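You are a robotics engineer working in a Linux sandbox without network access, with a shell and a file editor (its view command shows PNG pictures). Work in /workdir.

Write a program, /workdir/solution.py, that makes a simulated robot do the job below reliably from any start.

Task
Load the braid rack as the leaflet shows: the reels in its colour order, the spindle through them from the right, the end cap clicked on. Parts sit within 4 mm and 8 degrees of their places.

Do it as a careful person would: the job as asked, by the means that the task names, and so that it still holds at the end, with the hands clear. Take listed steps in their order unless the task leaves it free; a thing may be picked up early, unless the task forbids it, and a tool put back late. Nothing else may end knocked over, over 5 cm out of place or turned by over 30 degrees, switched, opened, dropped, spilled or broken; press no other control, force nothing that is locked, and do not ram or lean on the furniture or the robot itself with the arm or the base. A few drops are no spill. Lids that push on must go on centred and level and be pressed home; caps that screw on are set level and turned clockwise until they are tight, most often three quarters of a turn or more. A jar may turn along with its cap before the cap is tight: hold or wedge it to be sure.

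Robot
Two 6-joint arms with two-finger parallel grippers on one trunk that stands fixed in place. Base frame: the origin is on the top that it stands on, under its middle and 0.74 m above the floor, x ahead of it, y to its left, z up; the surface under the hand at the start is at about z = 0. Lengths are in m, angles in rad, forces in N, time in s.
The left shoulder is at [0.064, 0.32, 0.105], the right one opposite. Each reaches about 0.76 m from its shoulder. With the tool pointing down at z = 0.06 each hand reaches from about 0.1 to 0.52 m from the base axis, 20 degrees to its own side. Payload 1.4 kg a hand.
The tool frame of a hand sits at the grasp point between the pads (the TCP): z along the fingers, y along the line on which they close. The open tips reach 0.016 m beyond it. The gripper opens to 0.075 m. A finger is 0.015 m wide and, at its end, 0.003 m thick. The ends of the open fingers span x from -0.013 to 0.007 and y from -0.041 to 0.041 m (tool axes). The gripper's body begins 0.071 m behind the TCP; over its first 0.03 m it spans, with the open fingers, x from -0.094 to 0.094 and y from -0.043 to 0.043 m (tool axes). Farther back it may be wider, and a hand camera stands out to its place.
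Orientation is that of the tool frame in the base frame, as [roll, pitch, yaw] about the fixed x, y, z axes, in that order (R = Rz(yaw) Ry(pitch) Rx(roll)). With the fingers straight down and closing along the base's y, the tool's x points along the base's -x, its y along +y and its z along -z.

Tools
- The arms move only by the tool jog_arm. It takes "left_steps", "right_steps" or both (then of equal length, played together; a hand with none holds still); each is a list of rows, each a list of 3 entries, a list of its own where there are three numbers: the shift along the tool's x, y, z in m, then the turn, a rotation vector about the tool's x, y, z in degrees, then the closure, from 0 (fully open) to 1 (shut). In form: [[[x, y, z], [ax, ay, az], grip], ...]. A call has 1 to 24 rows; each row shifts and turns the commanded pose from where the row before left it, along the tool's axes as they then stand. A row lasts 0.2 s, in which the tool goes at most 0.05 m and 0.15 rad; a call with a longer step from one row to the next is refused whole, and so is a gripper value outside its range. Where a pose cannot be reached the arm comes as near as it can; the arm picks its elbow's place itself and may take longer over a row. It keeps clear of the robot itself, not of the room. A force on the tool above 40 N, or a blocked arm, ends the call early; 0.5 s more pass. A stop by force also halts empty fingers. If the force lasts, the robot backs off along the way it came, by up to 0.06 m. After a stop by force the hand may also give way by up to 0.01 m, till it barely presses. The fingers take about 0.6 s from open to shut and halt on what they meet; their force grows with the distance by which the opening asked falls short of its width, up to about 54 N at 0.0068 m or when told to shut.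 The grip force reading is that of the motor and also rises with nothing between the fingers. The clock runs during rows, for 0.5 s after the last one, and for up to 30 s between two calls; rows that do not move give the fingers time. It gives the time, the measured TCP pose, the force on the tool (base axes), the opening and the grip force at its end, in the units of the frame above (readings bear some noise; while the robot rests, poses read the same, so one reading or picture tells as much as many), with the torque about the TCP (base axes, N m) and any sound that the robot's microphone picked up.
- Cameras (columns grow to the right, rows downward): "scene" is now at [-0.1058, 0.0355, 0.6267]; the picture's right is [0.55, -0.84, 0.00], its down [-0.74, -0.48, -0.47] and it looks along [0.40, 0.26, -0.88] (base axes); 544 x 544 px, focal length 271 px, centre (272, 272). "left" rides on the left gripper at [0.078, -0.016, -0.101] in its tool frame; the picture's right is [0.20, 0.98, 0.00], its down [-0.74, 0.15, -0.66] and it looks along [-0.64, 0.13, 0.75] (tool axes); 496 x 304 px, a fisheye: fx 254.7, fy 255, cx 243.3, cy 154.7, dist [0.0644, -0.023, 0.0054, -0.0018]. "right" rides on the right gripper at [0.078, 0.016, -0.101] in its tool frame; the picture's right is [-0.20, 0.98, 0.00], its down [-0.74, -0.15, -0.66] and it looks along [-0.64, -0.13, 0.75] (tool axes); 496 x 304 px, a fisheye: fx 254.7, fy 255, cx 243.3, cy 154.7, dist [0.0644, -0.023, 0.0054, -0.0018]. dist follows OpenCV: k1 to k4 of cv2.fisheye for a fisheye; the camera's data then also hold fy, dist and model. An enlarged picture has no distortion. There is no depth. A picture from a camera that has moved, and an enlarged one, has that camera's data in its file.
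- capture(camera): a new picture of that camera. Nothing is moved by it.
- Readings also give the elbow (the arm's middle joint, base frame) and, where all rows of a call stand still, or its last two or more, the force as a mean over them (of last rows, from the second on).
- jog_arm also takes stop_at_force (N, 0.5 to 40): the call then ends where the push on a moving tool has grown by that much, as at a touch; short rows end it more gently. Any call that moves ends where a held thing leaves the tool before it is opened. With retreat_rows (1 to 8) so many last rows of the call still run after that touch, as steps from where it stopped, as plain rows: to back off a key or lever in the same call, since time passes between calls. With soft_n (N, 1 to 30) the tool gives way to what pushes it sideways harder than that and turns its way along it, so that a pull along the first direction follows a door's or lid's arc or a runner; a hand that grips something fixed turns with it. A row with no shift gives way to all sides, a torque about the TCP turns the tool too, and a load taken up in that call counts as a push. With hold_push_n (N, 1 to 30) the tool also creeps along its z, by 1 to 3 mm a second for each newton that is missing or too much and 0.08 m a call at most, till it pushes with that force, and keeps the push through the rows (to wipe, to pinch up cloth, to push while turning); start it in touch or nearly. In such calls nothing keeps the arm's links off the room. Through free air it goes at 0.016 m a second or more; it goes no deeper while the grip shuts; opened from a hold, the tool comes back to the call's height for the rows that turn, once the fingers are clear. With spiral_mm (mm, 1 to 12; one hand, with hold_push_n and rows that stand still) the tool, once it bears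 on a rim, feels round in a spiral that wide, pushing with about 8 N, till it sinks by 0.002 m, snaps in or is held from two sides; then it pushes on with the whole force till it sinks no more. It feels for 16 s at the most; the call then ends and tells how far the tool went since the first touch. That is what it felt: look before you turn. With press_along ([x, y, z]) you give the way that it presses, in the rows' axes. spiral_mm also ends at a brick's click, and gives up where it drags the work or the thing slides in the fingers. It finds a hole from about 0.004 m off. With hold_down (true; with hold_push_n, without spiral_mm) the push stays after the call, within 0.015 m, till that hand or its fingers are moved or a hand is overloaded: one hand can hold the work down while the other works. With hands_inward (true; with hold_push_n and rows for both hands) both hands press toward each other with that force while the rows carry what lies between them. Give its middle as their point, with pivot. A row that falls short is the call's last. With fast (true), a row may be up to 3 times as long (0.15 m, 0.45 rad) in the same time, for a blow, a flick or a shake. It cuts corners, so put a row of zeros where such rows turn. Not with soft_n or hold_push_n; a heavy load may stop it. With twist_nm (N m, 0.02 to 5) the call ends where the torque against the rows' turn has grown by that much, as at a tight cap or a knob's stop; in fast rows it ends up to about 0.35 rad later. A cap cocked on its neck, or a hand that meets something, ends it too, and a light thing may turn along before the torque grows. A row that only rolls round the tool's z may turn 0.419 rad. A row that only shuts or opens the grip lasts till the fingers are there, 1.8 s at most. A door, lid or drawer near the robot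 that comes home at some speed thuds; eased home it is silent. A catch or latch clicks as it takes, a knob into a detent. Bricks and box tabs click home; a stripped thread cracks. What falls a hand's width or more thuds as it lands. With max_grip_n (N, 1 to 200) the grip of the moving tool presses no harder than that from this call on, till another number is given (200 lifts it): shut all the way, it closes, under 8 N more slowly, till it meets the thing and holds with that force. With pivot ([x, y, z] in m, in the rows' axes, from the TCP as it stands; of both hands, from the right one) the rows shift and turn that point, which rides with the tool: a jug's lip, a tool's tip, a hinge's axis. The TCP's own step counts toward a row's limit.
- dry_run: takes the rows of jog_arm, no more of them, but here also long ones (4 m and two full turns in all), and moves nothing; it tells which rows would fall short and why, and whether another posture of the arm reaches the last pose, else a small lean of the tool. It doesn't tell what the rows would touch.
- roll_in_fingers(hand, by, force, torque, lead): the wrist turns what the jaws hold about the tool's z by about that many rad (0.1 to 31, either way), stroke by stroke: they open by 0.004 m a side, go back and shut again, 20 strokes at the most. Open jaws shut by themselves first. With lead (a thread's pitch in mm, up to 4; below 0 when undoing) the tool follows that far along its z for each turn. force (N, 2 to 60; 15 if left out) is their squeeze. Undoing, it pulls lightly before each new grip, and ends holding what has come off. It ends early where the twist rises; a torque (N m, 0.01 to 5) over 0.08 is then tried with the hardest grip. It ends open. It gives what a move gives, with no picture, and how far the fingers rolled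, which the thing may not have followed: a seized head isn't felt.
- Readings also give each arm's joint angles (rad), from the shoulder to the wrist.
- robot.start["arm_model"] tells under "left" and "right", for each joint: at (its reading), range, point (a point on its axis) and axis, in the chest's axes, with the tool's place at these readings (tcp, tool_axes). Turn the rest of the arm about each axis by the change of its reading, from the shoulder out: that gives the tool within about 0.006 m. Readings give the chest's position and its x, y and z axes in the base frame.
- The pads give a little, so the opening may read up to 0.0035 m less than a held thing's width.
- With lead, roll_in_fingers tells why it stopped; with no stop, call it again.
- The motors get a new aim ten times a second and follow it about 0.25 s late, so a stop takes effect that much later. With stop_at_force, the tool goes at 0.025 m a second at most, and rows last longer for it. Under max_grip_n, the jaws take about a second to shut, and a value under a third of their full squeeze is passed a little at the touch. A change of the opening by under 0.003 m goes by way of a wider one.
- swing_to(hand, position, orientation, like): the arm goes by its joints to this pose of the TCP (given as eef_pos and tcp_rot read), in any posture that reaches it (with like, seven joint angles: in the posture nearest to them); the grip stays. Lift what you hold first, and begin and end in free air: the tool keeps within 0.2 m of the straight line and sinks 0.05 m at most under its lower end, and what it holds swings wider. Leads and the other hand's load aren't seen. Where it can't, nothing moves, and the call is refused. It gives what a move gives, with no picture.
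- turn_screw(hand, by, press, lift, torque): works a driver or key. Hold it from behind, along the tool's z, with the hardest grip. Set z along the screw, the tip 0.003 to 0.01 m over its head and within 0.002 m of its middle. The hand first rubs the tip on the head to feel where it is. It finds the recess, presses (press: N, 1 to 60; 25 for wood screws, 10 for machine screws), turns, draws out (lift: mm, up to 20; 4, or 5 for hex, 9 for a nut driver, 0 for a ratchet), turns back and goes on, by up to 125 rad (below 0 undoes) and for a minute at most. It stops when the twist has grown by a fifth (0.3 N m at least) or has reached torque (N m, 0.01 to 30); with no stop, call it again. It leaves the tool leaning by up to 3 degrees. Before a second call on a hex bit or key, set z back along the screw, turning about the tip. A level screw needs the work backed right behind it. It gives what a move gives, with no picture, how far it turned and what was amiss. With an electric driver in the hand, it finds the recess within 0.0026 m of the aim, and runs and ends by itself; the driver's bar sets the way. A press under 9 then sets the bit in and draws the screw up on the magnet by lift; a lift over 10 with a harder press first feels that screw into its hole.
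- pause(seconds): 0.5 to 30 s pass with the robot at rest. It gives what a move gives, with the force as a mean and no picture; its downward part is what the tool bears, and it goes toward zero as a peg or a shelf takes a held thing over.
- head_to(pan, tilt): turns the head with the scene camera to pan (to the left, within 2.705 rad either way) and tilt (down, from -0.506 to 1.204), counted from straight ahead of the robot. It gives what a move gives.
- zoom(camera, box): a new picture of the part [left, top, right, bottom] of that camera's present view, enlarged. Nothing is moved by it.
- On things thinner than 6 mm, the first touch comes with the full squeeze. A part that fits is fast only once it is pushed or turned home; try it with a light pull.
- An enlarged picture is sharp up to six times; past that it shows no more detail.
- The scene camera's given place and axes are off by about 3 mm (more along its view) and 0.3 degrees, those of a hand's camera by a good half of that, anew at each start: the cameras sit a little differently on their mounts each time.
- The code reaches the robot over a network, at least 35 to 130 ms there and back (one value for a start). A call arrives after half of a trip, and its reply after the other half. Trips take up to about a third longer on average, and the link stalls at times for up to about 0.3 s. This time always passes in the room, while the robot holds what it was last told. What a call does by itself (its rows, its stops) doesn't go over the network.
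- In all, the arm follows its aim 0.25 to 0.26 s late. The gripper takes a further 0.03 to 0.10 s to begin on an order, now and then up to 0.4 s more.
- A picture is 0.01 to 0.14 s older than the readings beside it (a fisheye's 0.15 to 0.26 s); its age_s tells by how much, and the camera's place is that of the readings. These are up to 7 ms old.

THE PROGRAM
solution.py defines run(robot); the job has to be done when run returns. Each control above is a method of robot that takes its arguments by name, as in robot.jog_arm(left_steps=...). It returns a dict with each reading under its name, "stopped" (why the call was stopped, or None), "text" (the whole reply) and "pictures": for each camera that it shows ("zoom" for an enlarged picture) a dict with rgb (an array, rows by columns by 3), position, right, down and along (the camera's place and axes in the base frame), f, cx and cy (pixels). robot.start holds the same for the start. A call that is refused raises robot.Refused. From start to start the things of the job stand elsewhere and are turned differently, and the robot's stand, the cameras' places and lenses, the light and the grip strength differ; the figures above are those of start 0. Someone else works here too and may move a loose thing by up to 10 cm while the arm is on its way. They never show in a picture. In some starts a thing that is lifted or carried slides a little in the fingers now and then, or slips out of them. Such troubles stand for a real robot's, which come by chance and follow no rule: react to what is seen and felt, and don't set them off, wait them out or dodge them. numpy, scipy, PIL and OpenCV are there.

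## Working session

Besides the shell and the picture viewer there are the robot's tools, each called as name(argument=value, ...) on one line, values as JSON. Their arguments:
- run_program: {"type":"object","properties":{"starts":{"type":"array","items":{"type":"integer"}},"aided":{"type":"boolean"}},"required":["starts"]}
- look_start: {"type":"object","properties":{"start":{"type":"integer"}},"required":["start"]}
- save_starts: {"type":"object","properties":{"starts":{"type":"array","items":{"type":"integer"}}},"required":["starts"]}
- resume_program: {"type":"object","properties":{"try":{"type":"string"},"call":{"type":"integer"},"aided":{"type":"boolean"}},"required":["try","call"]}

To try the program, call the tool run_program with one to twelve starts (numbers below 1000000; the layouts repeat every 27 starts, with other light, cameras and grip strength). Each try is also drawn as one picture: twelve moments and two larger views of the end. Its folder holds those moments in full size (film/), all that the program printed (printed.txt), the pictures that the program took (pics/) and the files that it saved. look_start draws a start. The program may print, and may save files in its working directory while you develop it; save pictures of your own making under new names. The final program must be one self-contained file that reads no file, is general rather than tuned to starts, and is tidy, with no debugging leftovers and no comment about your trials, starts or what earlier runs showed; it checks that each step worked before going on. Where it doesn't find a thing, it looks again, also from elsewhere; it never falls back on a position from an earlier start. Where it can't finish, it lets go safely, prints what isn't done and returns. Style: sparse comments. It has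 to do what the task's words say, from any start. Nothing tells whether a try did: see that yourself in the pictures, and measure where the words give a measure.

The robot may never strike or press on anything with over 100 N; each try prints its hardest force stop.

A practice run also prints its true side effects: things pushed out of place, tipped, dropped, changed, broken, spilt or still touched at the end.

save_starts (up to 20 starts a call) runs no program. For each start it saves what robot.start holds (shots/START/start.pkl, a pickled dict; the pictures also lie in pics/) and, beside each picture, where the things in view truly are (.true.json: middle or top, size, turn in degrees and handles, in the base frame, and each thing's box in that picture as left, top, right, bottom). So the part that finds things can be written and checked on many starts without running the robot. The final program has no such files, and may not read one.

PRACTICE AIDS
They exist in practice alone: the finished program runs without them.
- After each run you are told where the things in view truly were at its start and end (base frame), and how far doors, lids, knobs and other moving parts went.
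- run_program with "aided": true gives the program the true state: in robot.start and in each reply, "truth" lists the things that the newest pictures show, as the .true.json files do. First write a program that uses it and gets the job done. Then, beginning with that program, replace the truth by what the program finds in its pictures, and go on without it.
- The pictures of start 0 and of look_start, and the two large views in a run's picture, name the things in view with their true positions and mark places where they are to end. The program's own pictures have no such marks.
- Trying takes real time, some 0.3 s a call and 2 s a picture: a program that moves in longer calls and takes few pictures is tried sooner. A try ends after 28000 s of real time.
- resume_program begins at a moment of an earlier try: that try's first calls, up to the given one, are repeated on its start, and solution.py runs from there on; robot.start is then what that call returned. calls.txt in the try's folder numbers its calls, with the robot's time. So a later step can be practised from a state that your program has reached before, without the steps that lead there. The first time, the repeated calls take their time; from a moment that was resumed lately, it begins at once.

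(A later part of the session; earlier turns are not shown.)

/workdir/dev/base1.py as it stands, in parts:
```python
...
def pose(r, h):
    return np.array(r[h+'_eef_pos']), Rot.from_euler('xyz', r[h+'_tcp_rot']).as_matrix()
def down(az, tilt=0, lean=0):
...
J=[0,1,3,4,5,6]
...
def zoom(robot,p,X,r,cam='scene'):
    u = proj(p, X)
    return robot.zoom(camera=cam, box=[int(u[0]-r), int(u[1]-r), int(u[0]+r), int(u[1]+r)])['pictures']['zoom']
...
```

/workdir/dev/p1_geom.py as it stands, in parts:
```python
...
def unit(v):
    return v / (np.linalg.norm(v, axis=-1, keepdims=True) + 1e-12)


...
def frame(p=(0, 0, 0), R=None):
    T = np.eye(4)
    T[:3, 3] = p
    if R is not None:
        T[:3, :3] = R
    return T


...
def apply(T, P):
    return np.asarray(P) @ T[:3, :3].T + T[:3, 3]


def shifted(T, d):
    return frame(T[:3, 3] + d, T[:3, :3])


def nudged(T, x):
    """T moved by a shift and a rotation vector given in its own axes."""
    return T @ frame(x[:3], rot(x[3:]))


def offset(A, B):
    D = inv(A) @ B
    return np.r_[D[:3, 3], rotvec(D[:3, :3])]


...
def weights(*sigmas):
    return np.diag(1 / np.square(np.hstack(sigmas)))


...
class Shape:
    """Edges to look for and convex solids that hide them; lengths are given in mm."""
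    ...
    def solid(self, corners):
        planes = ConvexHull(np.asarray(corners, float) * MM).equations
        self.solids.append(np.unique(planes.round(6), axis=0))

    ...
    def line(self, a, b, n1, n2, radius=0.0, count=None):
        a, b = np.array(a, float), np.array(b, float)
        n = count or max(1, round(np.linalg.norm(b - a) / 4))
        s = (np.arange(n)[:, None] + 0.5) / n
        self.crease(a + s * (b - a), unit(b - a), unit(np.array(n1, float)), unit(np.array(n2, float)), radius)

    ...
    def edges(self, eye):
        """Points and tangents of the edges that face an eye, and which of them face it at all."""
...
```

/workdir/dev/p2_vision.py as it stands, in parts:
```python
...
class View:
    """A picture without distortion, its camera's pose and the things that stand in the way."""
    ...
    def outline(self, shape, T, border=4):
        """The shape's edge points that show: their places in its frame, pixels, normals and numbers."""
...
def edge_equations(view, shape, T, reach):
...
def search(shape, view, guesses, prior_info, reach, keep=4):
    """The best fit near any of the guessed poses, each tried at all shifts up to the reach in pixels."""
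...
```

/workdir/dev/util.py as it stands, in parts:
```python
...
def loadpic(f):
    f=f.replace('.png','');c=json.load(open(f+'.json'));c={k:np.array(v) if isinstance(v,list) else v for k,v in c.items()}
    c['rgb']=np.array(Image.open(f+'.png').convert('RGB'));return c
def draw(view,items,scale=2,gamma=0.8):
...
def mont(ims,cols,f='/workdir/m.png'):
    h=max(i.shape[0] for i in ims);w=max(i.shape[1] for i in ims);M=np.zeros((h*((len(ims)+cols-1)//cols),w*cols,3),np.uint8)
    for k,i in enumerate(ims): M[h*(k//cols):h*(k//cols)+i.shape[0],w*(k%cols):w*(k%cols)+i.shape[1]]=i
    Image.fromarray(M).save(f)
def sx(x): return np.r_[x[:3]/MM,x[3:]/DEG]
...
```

View /workdir/m.png

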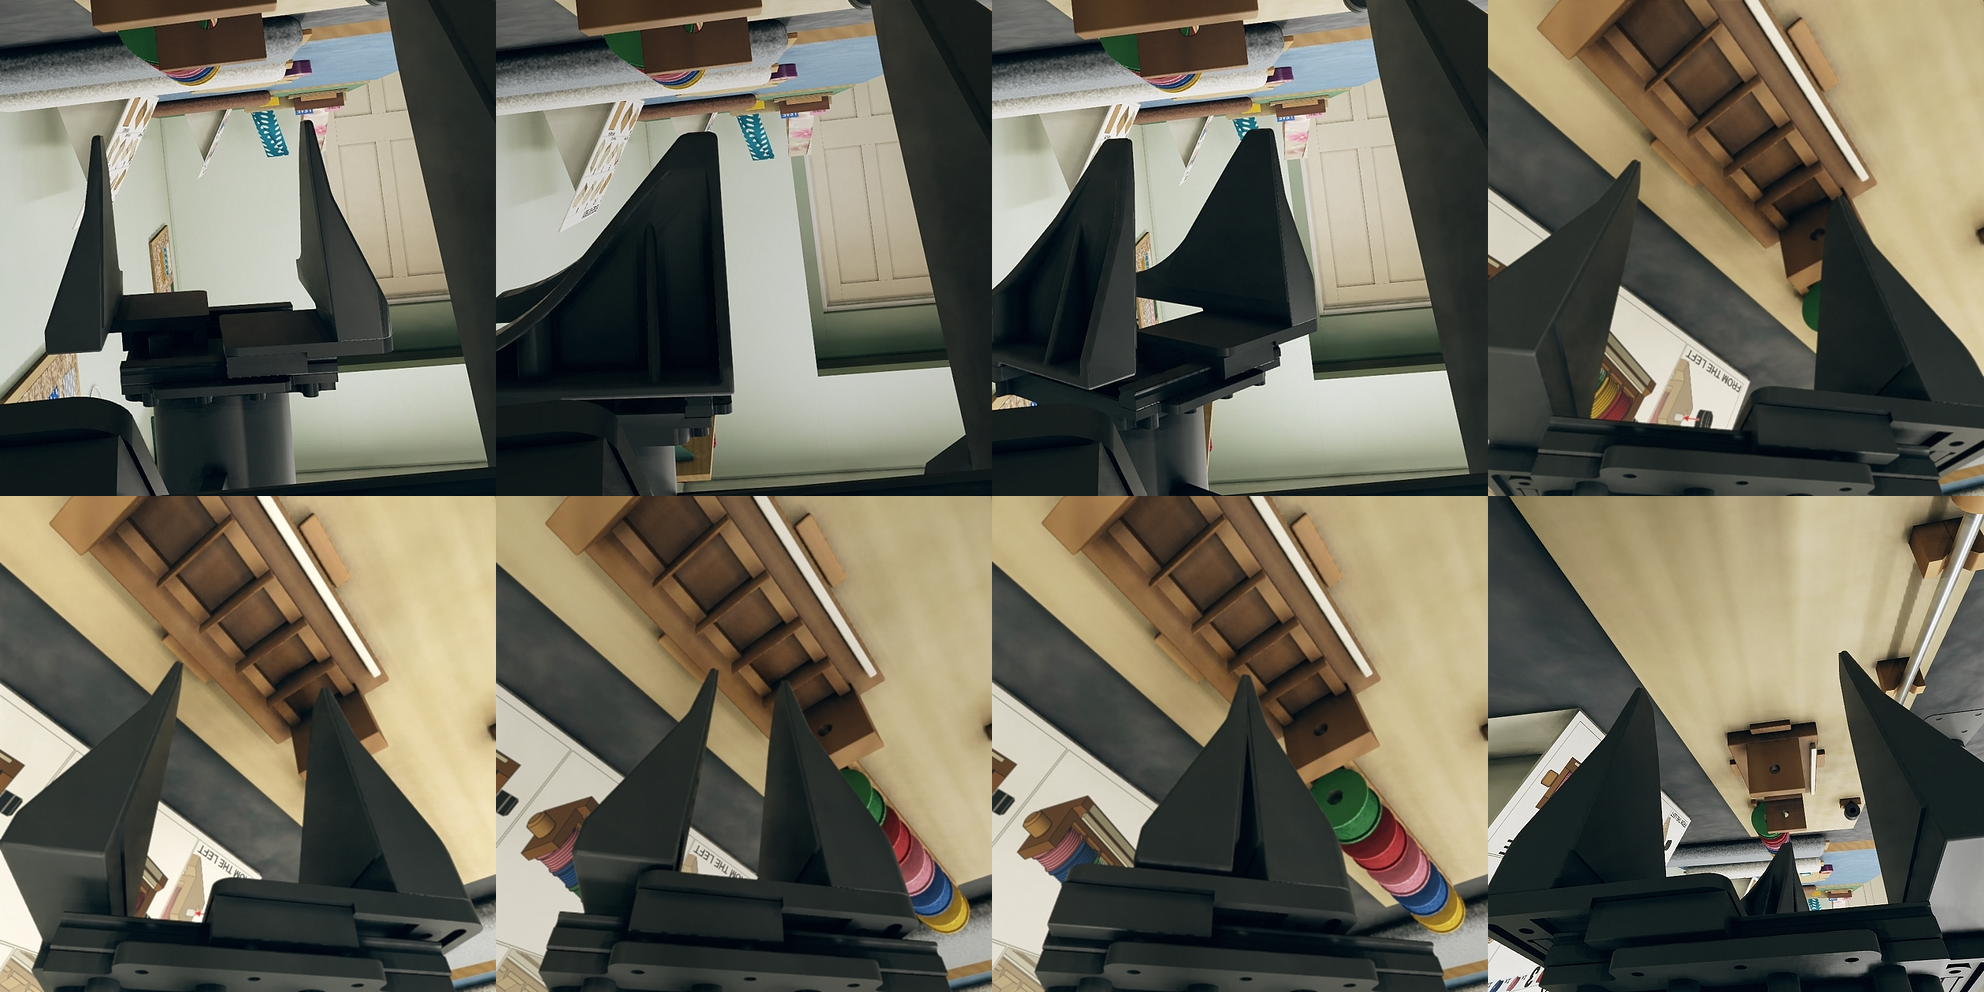

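```bash
cd /workdir; cat > dev/geo_f.py <<'E'
exec(open('/workdir/dev/util.py').read())
d='runs/008_start2';fs=sorted(glob.glob(d+'/pics/*zoom.png'));V=[View(loadpic(f)) for f in fs]
def hit(v,uv,p0,n):
    r=v.ray(np.array(uv,float));c=v.pose[:3,3];return (c+r*((p0-c)@n)/(r@n))
p0=np.array([.26,.25-.0375,.125]);tip=hit(V[1],(700-496,132),p0,EY)
for uv in [(683,135),(716,133),(655,172),(620,215),(585,260),(545,300),(500,325),(719,200),(726,300),(733,388)]:
    X=hit(V[1],(uv[0]-496,uv[1]),p0,EY)-tip;print('side x,z',-X[0]/MM,16-X[2]/MM)
p0=np.array([.26,.25,.125]);a=hit(V[0],(101,136),p0,EY);b=hit(V[0],(305,122),p0,EY);e=unit(b-a);print(np.linalg.norm(b-a));z=np.cross(e,EY);z*=np.sign(z[2])
for uv in [(93,137),(87,200),(76,235),(46,333),(104,140),(110,200),(116,255),(311,122),(331,190),(346,220),(387,297),(301,200)]:
    X=hit(V[0],uv,p0,EY)-(a+b)/2;print('front y,z',X@e/MM,16-X@z/MM)
ims=[cv2.resize((255*(V[i].rgb/255.)**.5).astype(np.uint8)[130:400,50:450],None,fx=2.4,fy=2.4,interpolation=cv2.INTER_CUBIC) for i in(3,4)]
mont(ims,2)
E
python3 dev/geo_f.py
```

```text
side x,z -5.952777020574396 15.835400134771387
side x,z 5.3719884181433475 14.861327511290877
side x,z -17.459917671815873 4.6434320466232215
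side x,z -31.738292357304744 -8.298091866270159
side x,z -46.18288120520542 -21.98034111283438
side x,z -62.234519909526384 -33.82396070314093
side x,z -79.5210513311409 -40.45800011372329
side x,z 2.893855097347353 -7.783819394023354
side x,z 0.09620793134196282 -41.134059438793656
side x,z -2.0413808064727035 -69.95628967117571
0.07981266977446008
front y,z -43.1652335095298 15.821840785639862
front y,z -47.13786499402891 -8.786349438005544
front y,z -52.42270711965623 -22.204868566289292
front y,z -66.82814146483378 -59.61499726421766
front y,z -38.79662583362878 14.342285178066314
front y,z -37.89293527347415 -9.300470709465209
front y,z -36.87612721928175 -30.709668575197703
front y,z 42.15654405541144 15.843393314685112
front y,z 47.45763858260204 -10.28870241952621
front y,z 52.03613279610653 -21.77848841741983
front y,z 64.47138601719607 -50.75869822380085
front y,z 35.986594624568866 -13.408997111950786
```

View /workdir/m.png

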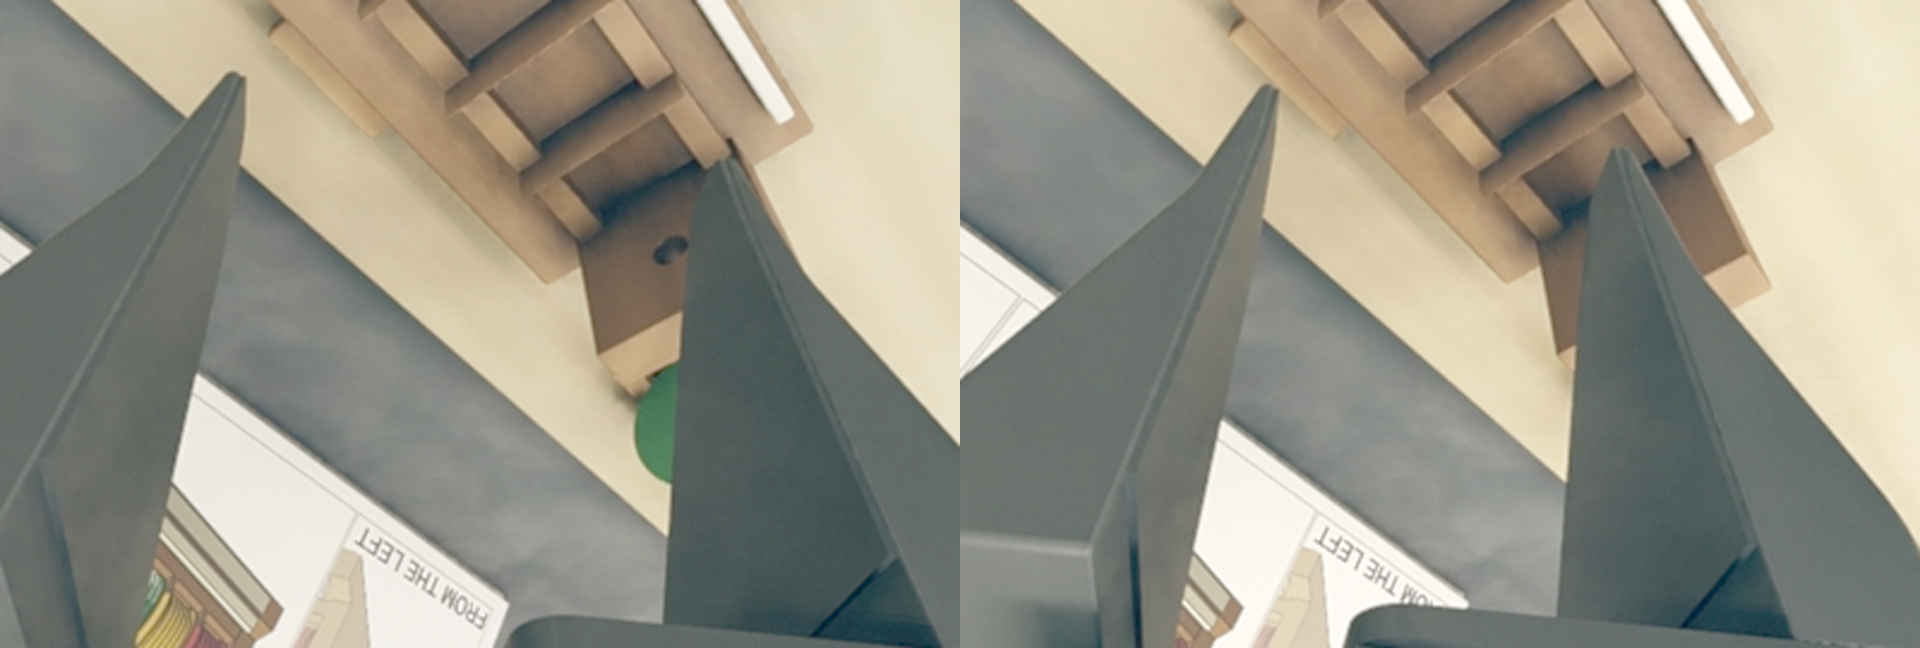

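```bash
cd /workdir; cat > dev/geo_f2.py <<'E'
exec(open('/workdir/dev/util.py').read())
from scipy.optimize import least_squares
d='runs/008_start2';fs=sorted(glob.glob(d+'/pics/*zoom.png'));V=[View(loadpic(f)) for f in fs]
st=pickle.load(open('shots/2/start.pkl','rb'))
def tool(r,h): return frame(r[h+'_eef_pos'],Rotation.from_euler('xyz',r[h+'_tcp_rot']).as_matrix())
M={h:inv(tool(st,h))@View(st['pictures'][h]).pose for h in('left','right')}
D=dict(tz=16,t0=-6,t1=5,a=-50,c=5,o0=3,o1=7,zk=-12,o2=22,i1=0,i0=0)
def fingers(d,gap):
    s=Shape()
    for k in(-1,1):
        g=gap/2;Y=lambda o:k*(g+o);tz=d['tz']
        cx=lambda z:d['t1']+(d['c']-d['t1'])*(tz-z)/66
        N=k*EY
        s.line((d['t0']-2*1.05,Y(d['i0']),tz-2),(d['a'],Y(d['i1']),-28),-N,(-1,0,1),count=14)
        s.line((d['t0']+1.5,Y(d['i0']),tz),(d['t1']-1.5,Y(d['i0']),tz),-N,EZ,count=3)
        s.line((cx(tz-2),Y(d['o0']),tz-2),(cx(d['zk']),Y(d['o1']),d['zk']),N,EX,count=10)
        s.line((cx(d['zk']),Y(d['o1']),d['zk']),(cx(-50),Y(d['o2']),-50),N,EX,count=12)
        s.line((cx(tz-2),Y(d['i0']),tz-2),(cx(-40),Y(d['i0']),-40),-N,EX,count=12)
        s.line((d['t1'],Y(d['i0']+.5),tz),(d['t1'],Y(2.5),tz),EZ,EX,count=2)
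        s.solid([(d['t0'],Y(0.3),tz-.3),(d['t1']-.3,Y(0.3),tz-.3),(d['a']+1,Y(d['i1']+.3),-28),(cx(-60)-.3,Y(0.3),-60),(-60,Y(0.3),-60),(cx(d['zk'])-1,Y(d['o1']-1),d['zk']),(cx(-50)-1,Y(d['o1']),-50)])
    return s
gaps=[75.2]*3+[75.2,53,24,0,75.1,52.9,24.3,.2]
Ts=[frame((.26,.25,.125),np.c_[[np.cos(a),np.sin(a),0],[np.sin(a),-np.cos(a),0],-EZ]) for a in np.radians([267,177,222])]+[V[i].pose@inv(M['left' if i<7 else 'right']) for i in range(3,11)]
for i in range(3):
    S=fingers(D,gaps[i]);gs=[shifted(nudged(Ts[i],np.r_[0,0,0,a,b,0]*DEG),[0,c,0]) for a in(-4,0,4) for b in(-4,0,4) for c in(-.01,0,.01)]
    Ts[i]=search(S,V[i],gs,weights([.01]*3,[3*DEG]*3),90).pose
free=[k for k in D if k not in('tz','i0')];n=len(free);grp=[0,1,2,3,3,3,3,4,4,4,4];T0=list(Ts)
for reach in (14,14,12,10,8,8,6,6,4,4,3,3,3):
    rows=[];gp=[];sts=[]
    for j,(v,T) in enumerate(zip(V,Ts)):
        S=fingers(D,gaps[j]);J,gap,s_=edge_equations(v,S,T,reach);P,uv,nm,k=v.outline(S,T);eye=apply(inv(T),v.pose[:3,3])
        A=np.zeros((len(P),n+30));A[:,n+6*grp[j]:][:,:6]=J
        for a,key in enumerate(free):A[:,a]=((fingers({**D,key:D[key]+.01},gaps[j]).edges(eye)[0][k]-P)*J[:,:3]).sum(1)/.01
        rows.append(A);gp.append(gap);sts.append(s_)
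    A=np.vstack(rows);gap=np.hstack(gp);s_=np.hstack(sts);x=np.zeros(n+30);sp=max(.3*reach,.7)
    W=np.r_[[.1]*n,np.tile([1e4]*3+[200]*3,3),np.tile([1e6]*3+[1e6]*3,2)];pull=np.r_[np.zeros(n+18),offset(Ts[3],T0[3]),offset(Ts[7],T0[7])]
    for _ in range(5):
        w=s_/(1+((gap-A@x)/sp)**2)**2/sp**2;x=np.linalg.solve(A.T@(A*w[:,None])+np.diag(W),A.T@(w*gap)+W*pull)
    for a,k in enumerate(free):D[k]+=x[a]
    Ts=[nudged(T,x[n+6*grp[j]:][:6]) for j,T in enumerate(Ts)]
print({k:round(float(v),1) for k,v in D.items()},sx(offset(T0[3],Ts[3])),sx(offset(T0[7],Ts[7])))
mont([draw(V[i],[(fingers(D,gaps[i]),Ts[i])],1.25,.5) for i in(0,1,2,3,5,8)],3)
E
python3 dev/geo_f2.py
```

```text
{'tz': 16.0, 't0': -5.9, 't1': 6.7, 'a': -42.5, 'c': 7.3, 'o0': 3.1, 'o1': 7.5, 'zk': -11.3, 'o2': 23.4, 'i1': 1.3, 'i0': 0.0} [-0.23  0.46 -2.63 -0.06 -0.01 -0.01] [ 0.2   0.89  0.49 -0.    0.01  0.01]
```

View /workdir/m.png

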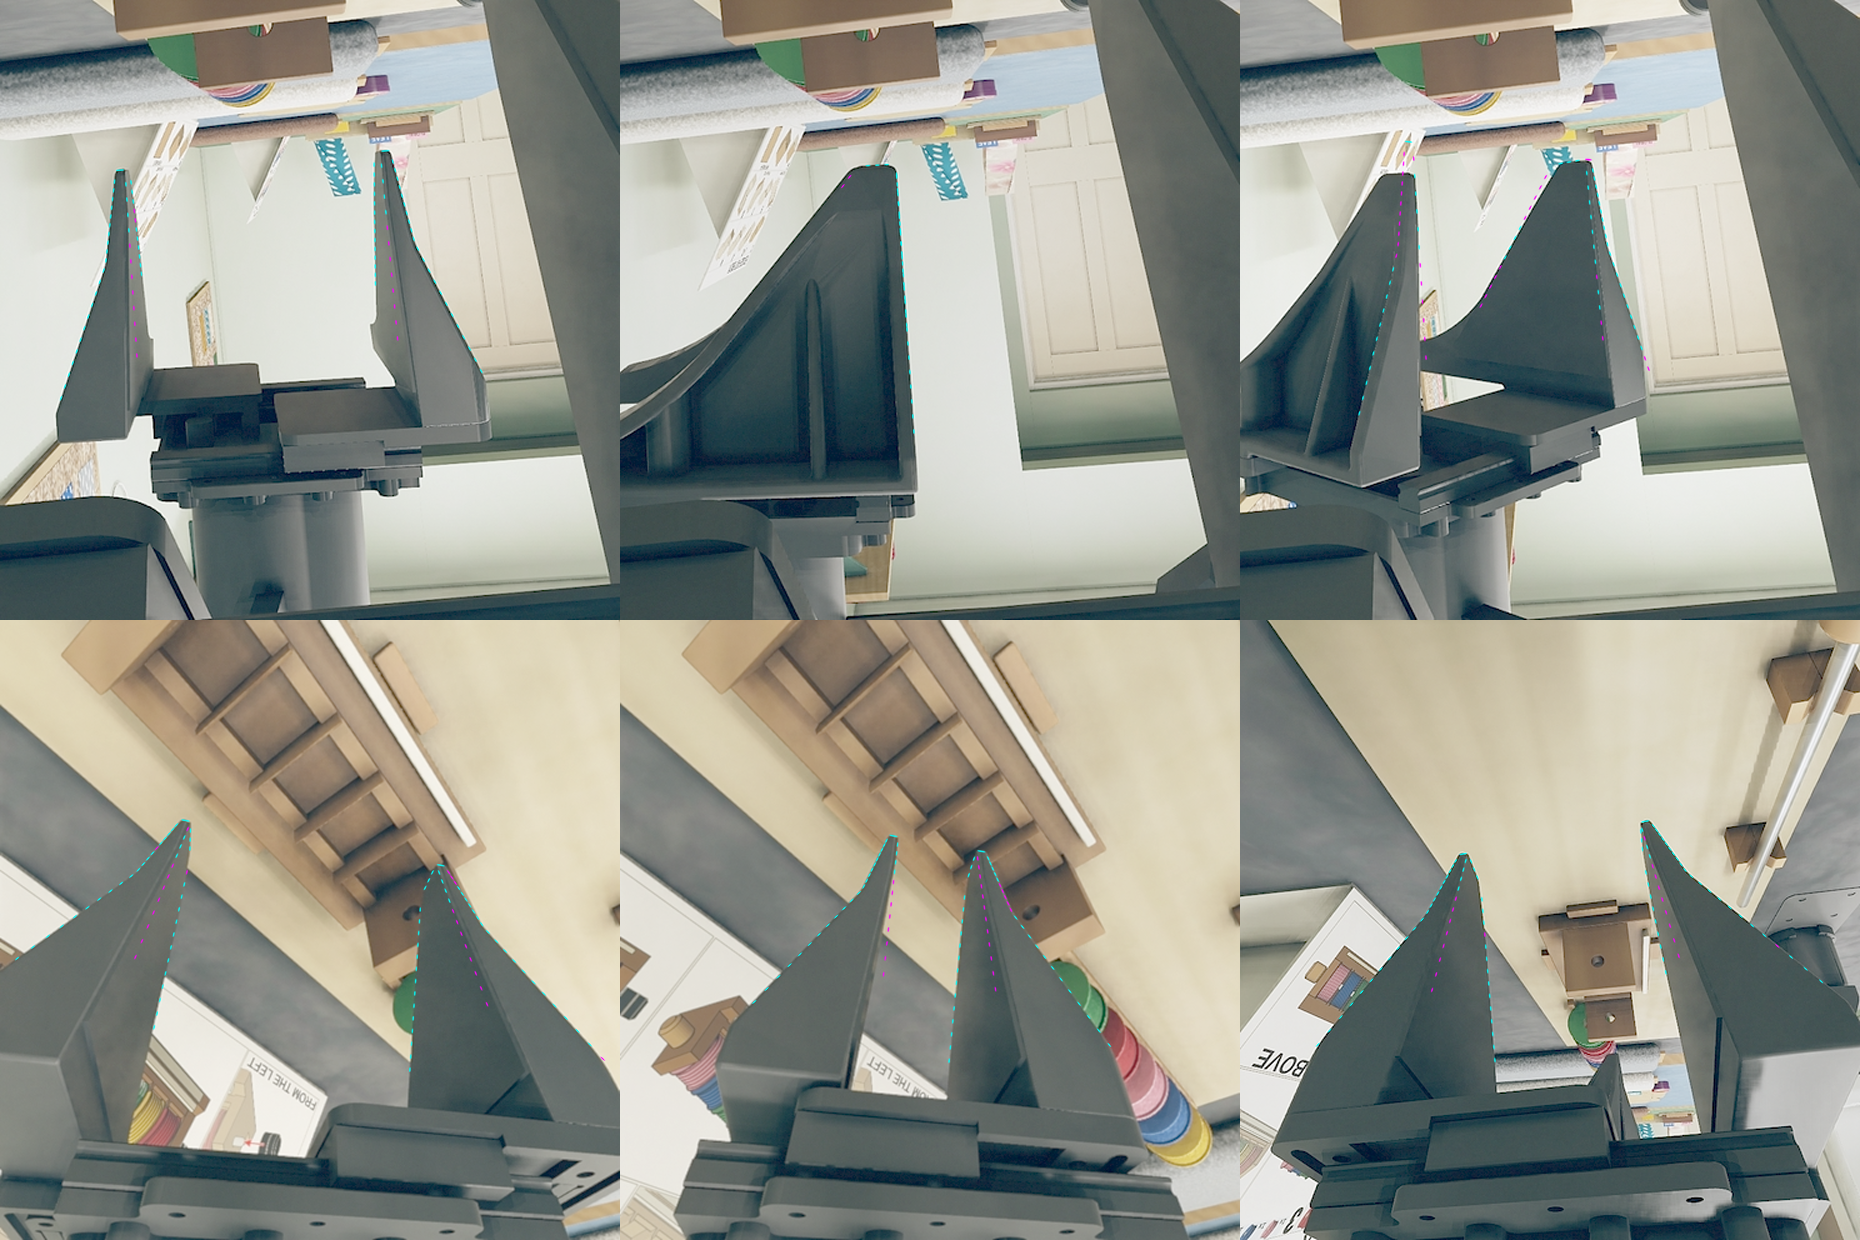

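```bash
cd /workdir && ls -la . dev runs && cat dev/p1_geom.py
```

```text
.:
total 3980
drwxr-xr-x  7 agent agent    4096 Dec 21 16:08 .
drwxr-xr-x 22 root  root     4096 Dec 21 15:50 ..
drwxr-xr-x  2 agent agent    4096 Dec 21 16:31 dev
-rw-r--r--  1 agent agent 2685259 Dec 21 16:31 m.png
-rw-r--r--  1 agent agent 1336538 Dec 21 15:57 m2.png
-rw-r--r--  1 agent agent     333 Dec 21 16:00 mont.py
drwxr-xr-x  2 agent agent    4096 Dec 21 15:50 pics
drwxr-xr-x 10 agent agent    4096 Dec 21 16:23 runs
drwxr-xr-x 31 agent agent    4096 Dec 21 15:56 shots
-rw-r--r--  1 agent agent    7605 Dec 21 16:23 solution.py
drwxr-xr-x  3 agent agent    4096 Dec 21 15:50 start0
-rw-r--r--  1 agent agent     564 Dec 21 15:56 tab.py

dev:
total 228
drwxr-xr-x 2 agent agent   4096 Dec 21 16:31 .
drwxr-xr-x 7 agent agent   4096 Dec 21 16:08 ..
-rw-r--r-- 1 agent agent   3068 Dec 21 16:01 base0.py
-rw-r--r-- 1 agent agent   4553 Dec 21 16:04 base1.py
-rw-r--r-- 1 agent agent 132147 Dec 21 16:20 cal1.pkl
-rw-r--r-- 1 agent agent    836 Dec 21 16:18 cal1.py
-rw-r--r-- 1 agent agent   1282 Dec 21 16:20 cal2.py
-rw-r--r-- 1 agent agent    854 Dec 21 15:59 e1.py
-rw-r--r-- 1 agent agent   1038 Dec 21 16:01 e2.py
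-rw-r--r-- 1 agent agent    928 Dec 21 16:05 e3.py
-rw-r--r-- 1 agent agent    963 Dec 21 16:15 e4.py
-rw-r--r-- 1 agent agent   3052 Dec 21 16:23 e5.py
-rw-r--r-- 1 agent agent   1134 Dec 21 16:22 fr1.py
-rw-r--r-- 1 agent agent   1004 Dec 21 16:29 geo_f.py
-rw-r--r-- 1 agent agent   3048 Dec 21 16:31 geo_f2.py
-rw-r--r-- 1 agent agent   2298 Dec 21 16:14 geo_parts.py
-rw-r--r-- 1 agent agent   2248 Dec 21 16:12 geo_rack.py
-rw-r--r-- 1 agent agent   8120 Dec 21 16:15 p1_geom.py
-rw-r--r-- 1 agent agent   7256 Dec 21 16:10 p2_vision.py
-rw-r--r-- 1 agent agent   1622 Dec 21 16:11 pts.py
-rw-r--r-- 1 agent agent   2458 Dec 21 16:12 rackT.pkl
-rw-r--r-- 1 agent agent   2615 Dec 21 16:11 util.py

runs:
total 40
drwxr-xr-x 10 agent agent 4096 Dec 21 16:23 .
drwxr-xr-x  7 agent agent 4096 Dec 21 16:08 ..
drwxr-xr-x  4 agent agent 4096 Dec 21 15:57 003_start0
drwxr-xr-x  4 agent agent 4096 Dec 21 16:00 004_start0
drwxr-xr-x  4 agent agent 4096 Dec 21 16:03 005_start0
drwxr-xr-x  4 agent agent 4096 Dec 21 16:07 006_start0
drwxr-xr-x  4 agent agent 4096 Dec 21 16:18 007_start1
drwxr-xr-x  4 agent agent 4096 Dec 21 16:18 007_start2
drwxr-xr-x  4 agent agent 4096 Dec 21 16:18 007_start3
drwxr-xr-x  4 agent agent 4096 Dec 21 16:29 008_start2
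"""Loads the braid rack: reels in the leaflet's order, spindle from the right, end cap from the left."""
import itertools

import cv2
import numpy as np
from scipy import ndimage
from scipy.spatial import ConvexHull
from scipy.spatial.transform import Rotation

MM = 0.001
DEG = np.pi / 180
EX, EY, EZ = np.eye(3)


# ---------------------------------------------------------------- frames

def unit(v):
    return v / (np.linalg.norm(v, axis=-1, keepdims=True) + 1e-12)


def rot(v):
    return cv2.Rodrigues(np.asarray(v, float))[0]


def rotvec(R):
    return Rotation.from_matrix(R).as_rotvec()


def frame(p=(0, 0, 0), R=None):
    T = np.eye(4)
    T[:3, 3] = p
    if R is not None:
        T[:3, :3] = R
    return T


def inv(T):
    return frame(-T[:3, :3].T @ T[:3, 3], T[:3, :3].T)


def apply(T, P):
    return np.asarray(P) @ T[:3, :3].T + T[:3, 3]


def shifted(T, d):
    return frame(T[:3, 3] + d, T[:3, :3])


def nudged(T, x):
    """T moved by a shift and a rotation vector given in its own axes."""
    return T @ frame(x[:3], rot(x[3:]))


def offset(A, B):
    D = inv(A) @ B
    return np.r_[D[:3, 3], rotvec(D[:3, :3])]


def axis_frame(p, axis, up=EZ):
    """Frame with y along the axis and z as near to up as can be."""
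    y = unit(np.asarray(axis, float))
    x = np.cross(y, up)
    x = unit(x if np.linalg.norm(x) > 0.05 else np.cross(y, EY))
    return frame(p, np.c_[x, y, np.cross(x, y)])


def weights(*sigmas):
    return np.diag(1 / np.square(np.hstack(sigmas)))


# ---------------------------------------------------------------- shapes

class Shape:
    """Edges to look for and convex solids that hide them; lengths are given in mm."""

    def __init__(self):
        self.creases = np.zeros((0, 13))
        self.barrels = []
        self.solids = []

    def solid(self, corners):
        planes = ConvexHull(np.asarray(corners, float) * MM).equations
        self.solids.append(np.unique(planes.round(6), axis=0))

    def crease(self, P, tangent, n1, n2, radius=0.0):
        parts = [np.broadcast_to(a, P.shape) for a in (P * MM, tangent, n1, n2)]
        self.creases = np.r_[self.creases, np.c_[(*parts, np.full(len(P), radius * MM))]]

    def line(self, a, b, n1, n2, radius=0.0, count=None):
        a, b = np.array(a, float), np.array(b, float)
        n = count or max(1, round(np.linalg.norm(b - a) / 4))
        s = (np.arange(n)[:, None] + 0.5) / n
        self.crease(a + s * (b - a), unit(b - a), unit(np.array(n1, float)), unit(np.array(n2, float)), radius)

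    def box(self, xs, ys, zs, radius=0.0, upright=True):
        """A box that stands on something: its top and upright edges."""
        self.solid(list(itertools.product(xs, ys, zs)))
        x0, x1, y0, y1 = min(xs) + radius, max(xs) - radius, min(ys) + radius, max(ys) - radius
        top = zs[1] - radius
        for x, n in ((x0, -EX), (x1, EX)):
            self.line((x, y0, top), (x, y1, top), n, EZ, radius)
        for y, n in ((y0, -EY), (y1, EY)):
            self.line((x0, y, top), (x1, y, top), n, EZ, radius)
            for x, m in ((x0, -EX), (x1, EX)) if upright else ():
                self.line((x, y, zs[0] + 2), (x, y, top), n, m, radius)

    def ring(self, y, r, n1, n2, count=32, centre=(0, 0, 0)):
        """A circle about y; n1 and n2 are the (radial, axial) normals of the faces that meet in it."""
        a = (np.arange(count) + 0.5) * 2 * np.pi / count
        out = np.c_[np.cos(a), 0 * a, np.sin(a)]
        self.crease(out * r + EY * y + centre, np.cross(out, EY),
                    unit(out * n1[0] + EY * n1[1]), unit(out * n2[0] + EY * n2[1]))

    def barrel(self, ys, rs, count=0):
        """A cylinder or cone about y, with so many points on each of its two outlines."""
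        a = np.arange(16) * np.pi / 8
        self.solid([(r * np.cos(t), y, r * np.sin(t)) for y, r in zip(ys, rs) for t in a])
        if count:
            s = (np.arange(count) + 0.5) / count
            self.barrels.append((np.interp(s, (0, 1), ys) * MM, np.interp(s, (0, 1), rs) * MM,
                                 (rs[1] - rs[0]) / (ys[1] - ys[0])))

    def edges(self, eye):
        """Points and tangents of the edges that face an eye, and which of them face it at all."""
        P, tangent, n1, n2, radius = np.split(self.creases, (3, 6, 9, 12), axis=1)
        sight = unit(eye - P)
        f1, f2 = (n1 * sight).sum(1), (n2 * sight).sum(1)
        side = unit(np.cross(tangent, sight))
        side *= np.sign((side * (n1 + n2)).sum(1))[:, None]
        P = P + radius * np.where((f1 * f2 < 0)[:, None], side, unit(n1 + n2))
        points, tangents, facing = [P], [tangent], [np.maximum(f1, f2) > 0.03]
        far = np.hypot(eye[0], eye[2]) + 1e-9
        for y, r, slope in self.barrels:
            c = (r + slope * (eye[1] - y)) / far
            for sign in (-1, 1):
                a = np.arctan2(eye[2], eye[0]) + sign * np.arccos(np.clip(c, -1, 1))
                out = np.c_[np.cos(a), 0 * a, np.sin(a)]
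                points.append(out * r[:, None] + EY * y[:, None])
                tangents.append(unit(EY + slope * out))
                facing.append(np.abs(c) < 0.98)
        return np.vstack(points), np.vstack(tangents), np.hstack(facing)

    def hides(self, eye, P, margin=-0.3 * MM):
        """Which points lie behind the solids, these being grown by the margin."""
        hidden = np.zeros(len(P), bool)
        for planes in self.solids:
            a = planes[:, :3] @ eye + planes[:, 3] - margin
            b = (P - eye) @ planes[:, :3].T
            t = -a / np.where(np.abs(b) < 1e-12, 1e-12, b)
            enter = np.where(b < 0, t, 0).max(1).clip(0)
            leave = np.where(b >= 0, t, 1).min(1).clip(None, 1)
            hidden |= enter < leave
        return hidden


# Parts have their axis along y; the rack's origin is under its middle, the others' at their middles.
RACK_HALF, RACK_INSIDE, POCKET_PITCH = 90 * MM, 76 * MM, 31 * MM
HOLE_HEIGHT, SEAT_HEIGHT = 46.6 * MM, 45.2 * MM
REEL_RADIUS, REEL_HALF = 26.5 * MM, 13 * MM
SPINDLE_HALF, KNOB_LENGTH, CAP_HALF = 109 * MM, 24 * MM, 12 * MM


def rack_shape():
    s = Shape()
    s.box((-45.3, 45.3), (-90, 90), (0, 15), 0.8)
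    s.box((-42.6, -37.5), (-76, 76), (15, 24), 0.5, upright=False)
    for k in (-1, 1):
        s.box((-26, 26), (k * 76, k * 90), (15, 68), 0.8)
        for y, n in ((90, k), (76, -k)):
            s.ring(k * y, 4.5, (0, n), (0, n), 16, (0, 0, HOLE_HEIGHT / MM))
        s.box((k * 16, k * 24), (-76, 76), (15, 24), upright=False)
        s.box((k * 45.8, k * 56.1), (-20, 20), (0, 6.7), 0.8, upright=False)
        s.box((-20, 20), (k * 90.6, k * 101.1), (0, 6.7), 0.8, upright=False)
    for y in np.arange(-1.5, 2) * POCKET_PITCH / MM:
        s.solid([(x, y + d, z) for x in (-24, 24) for d, z in ((-1.5, 15), (1.5, 15), (-1.5, 31), (1.5, 31), (0, 35))])
        s.line((-24, y, 35.1), (24, y, 35.1), (0, 1, 1), (0, -1, 1))
    return s


def reel_shape():
    s = Shape()
    for k in (-1, 1):
        s.ring(k * 12.9, 26.5, (1, 0), (0, k), 48)
        s.ring(k * 11.45, 26.5, (1, 0), (0, -k), 48)
        s.ring(k * 12.9, 7, (0, k), (0, k), 16)
        s.barrel((k * 11.45, k * 12.9), (26.5, 26.5))
    s.barrel((-11.45, 11.45), (24.9, 24.9), 6)
    return s


def cap_shape():
    s = Shape()
    s.barrel((-12, -11), (11, 12))
    s.barrel((-11, 9), (12, 12), 10)
    s.barrel((9, 12), (12, 9), 2)
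    s.ring(-12, 5.2, (0, -1), (0, -1), 12)
    s.ring(-12, 11, (0, -1), (1, -1))
    s.ring(-11, 12, (1, 0), (1, -1))
    s.ring(9, 12, (1, 0), (1, 1))
    s.ring(12, 9, (0, 1), (1, 1))
    return s


def spindle_shape():
    s = Shape()
    s.barrel((-109, -106), (8, 12), 2)
    s.barrel((-106, -86), (12, 12), 8)
    s.barrel((-86, -85), (12, 11))
    s.barrel((-85, 105), (3.85, 3.85), 50)
    s.barrel((105, 109), (3.85, 1.8), 3)
    s.ring(-109, 8, (0, -1), (3, -4), 16)
    s.ring(-106, 12, (1, 0), (3, -4), 24)
    s.ring(-86, 12, (1, 0), (1, 1), 24)
    s.ring(-85, 11, (0, 1), (1, 1), 24)
    s.ring(109, 1.8, (0, 1), (2, 1), 8)
    return s


RACK, REEL, CAP, SPINDLE = rack_shape(), reel_shape(), cap_shape(), spindle_shape()
```

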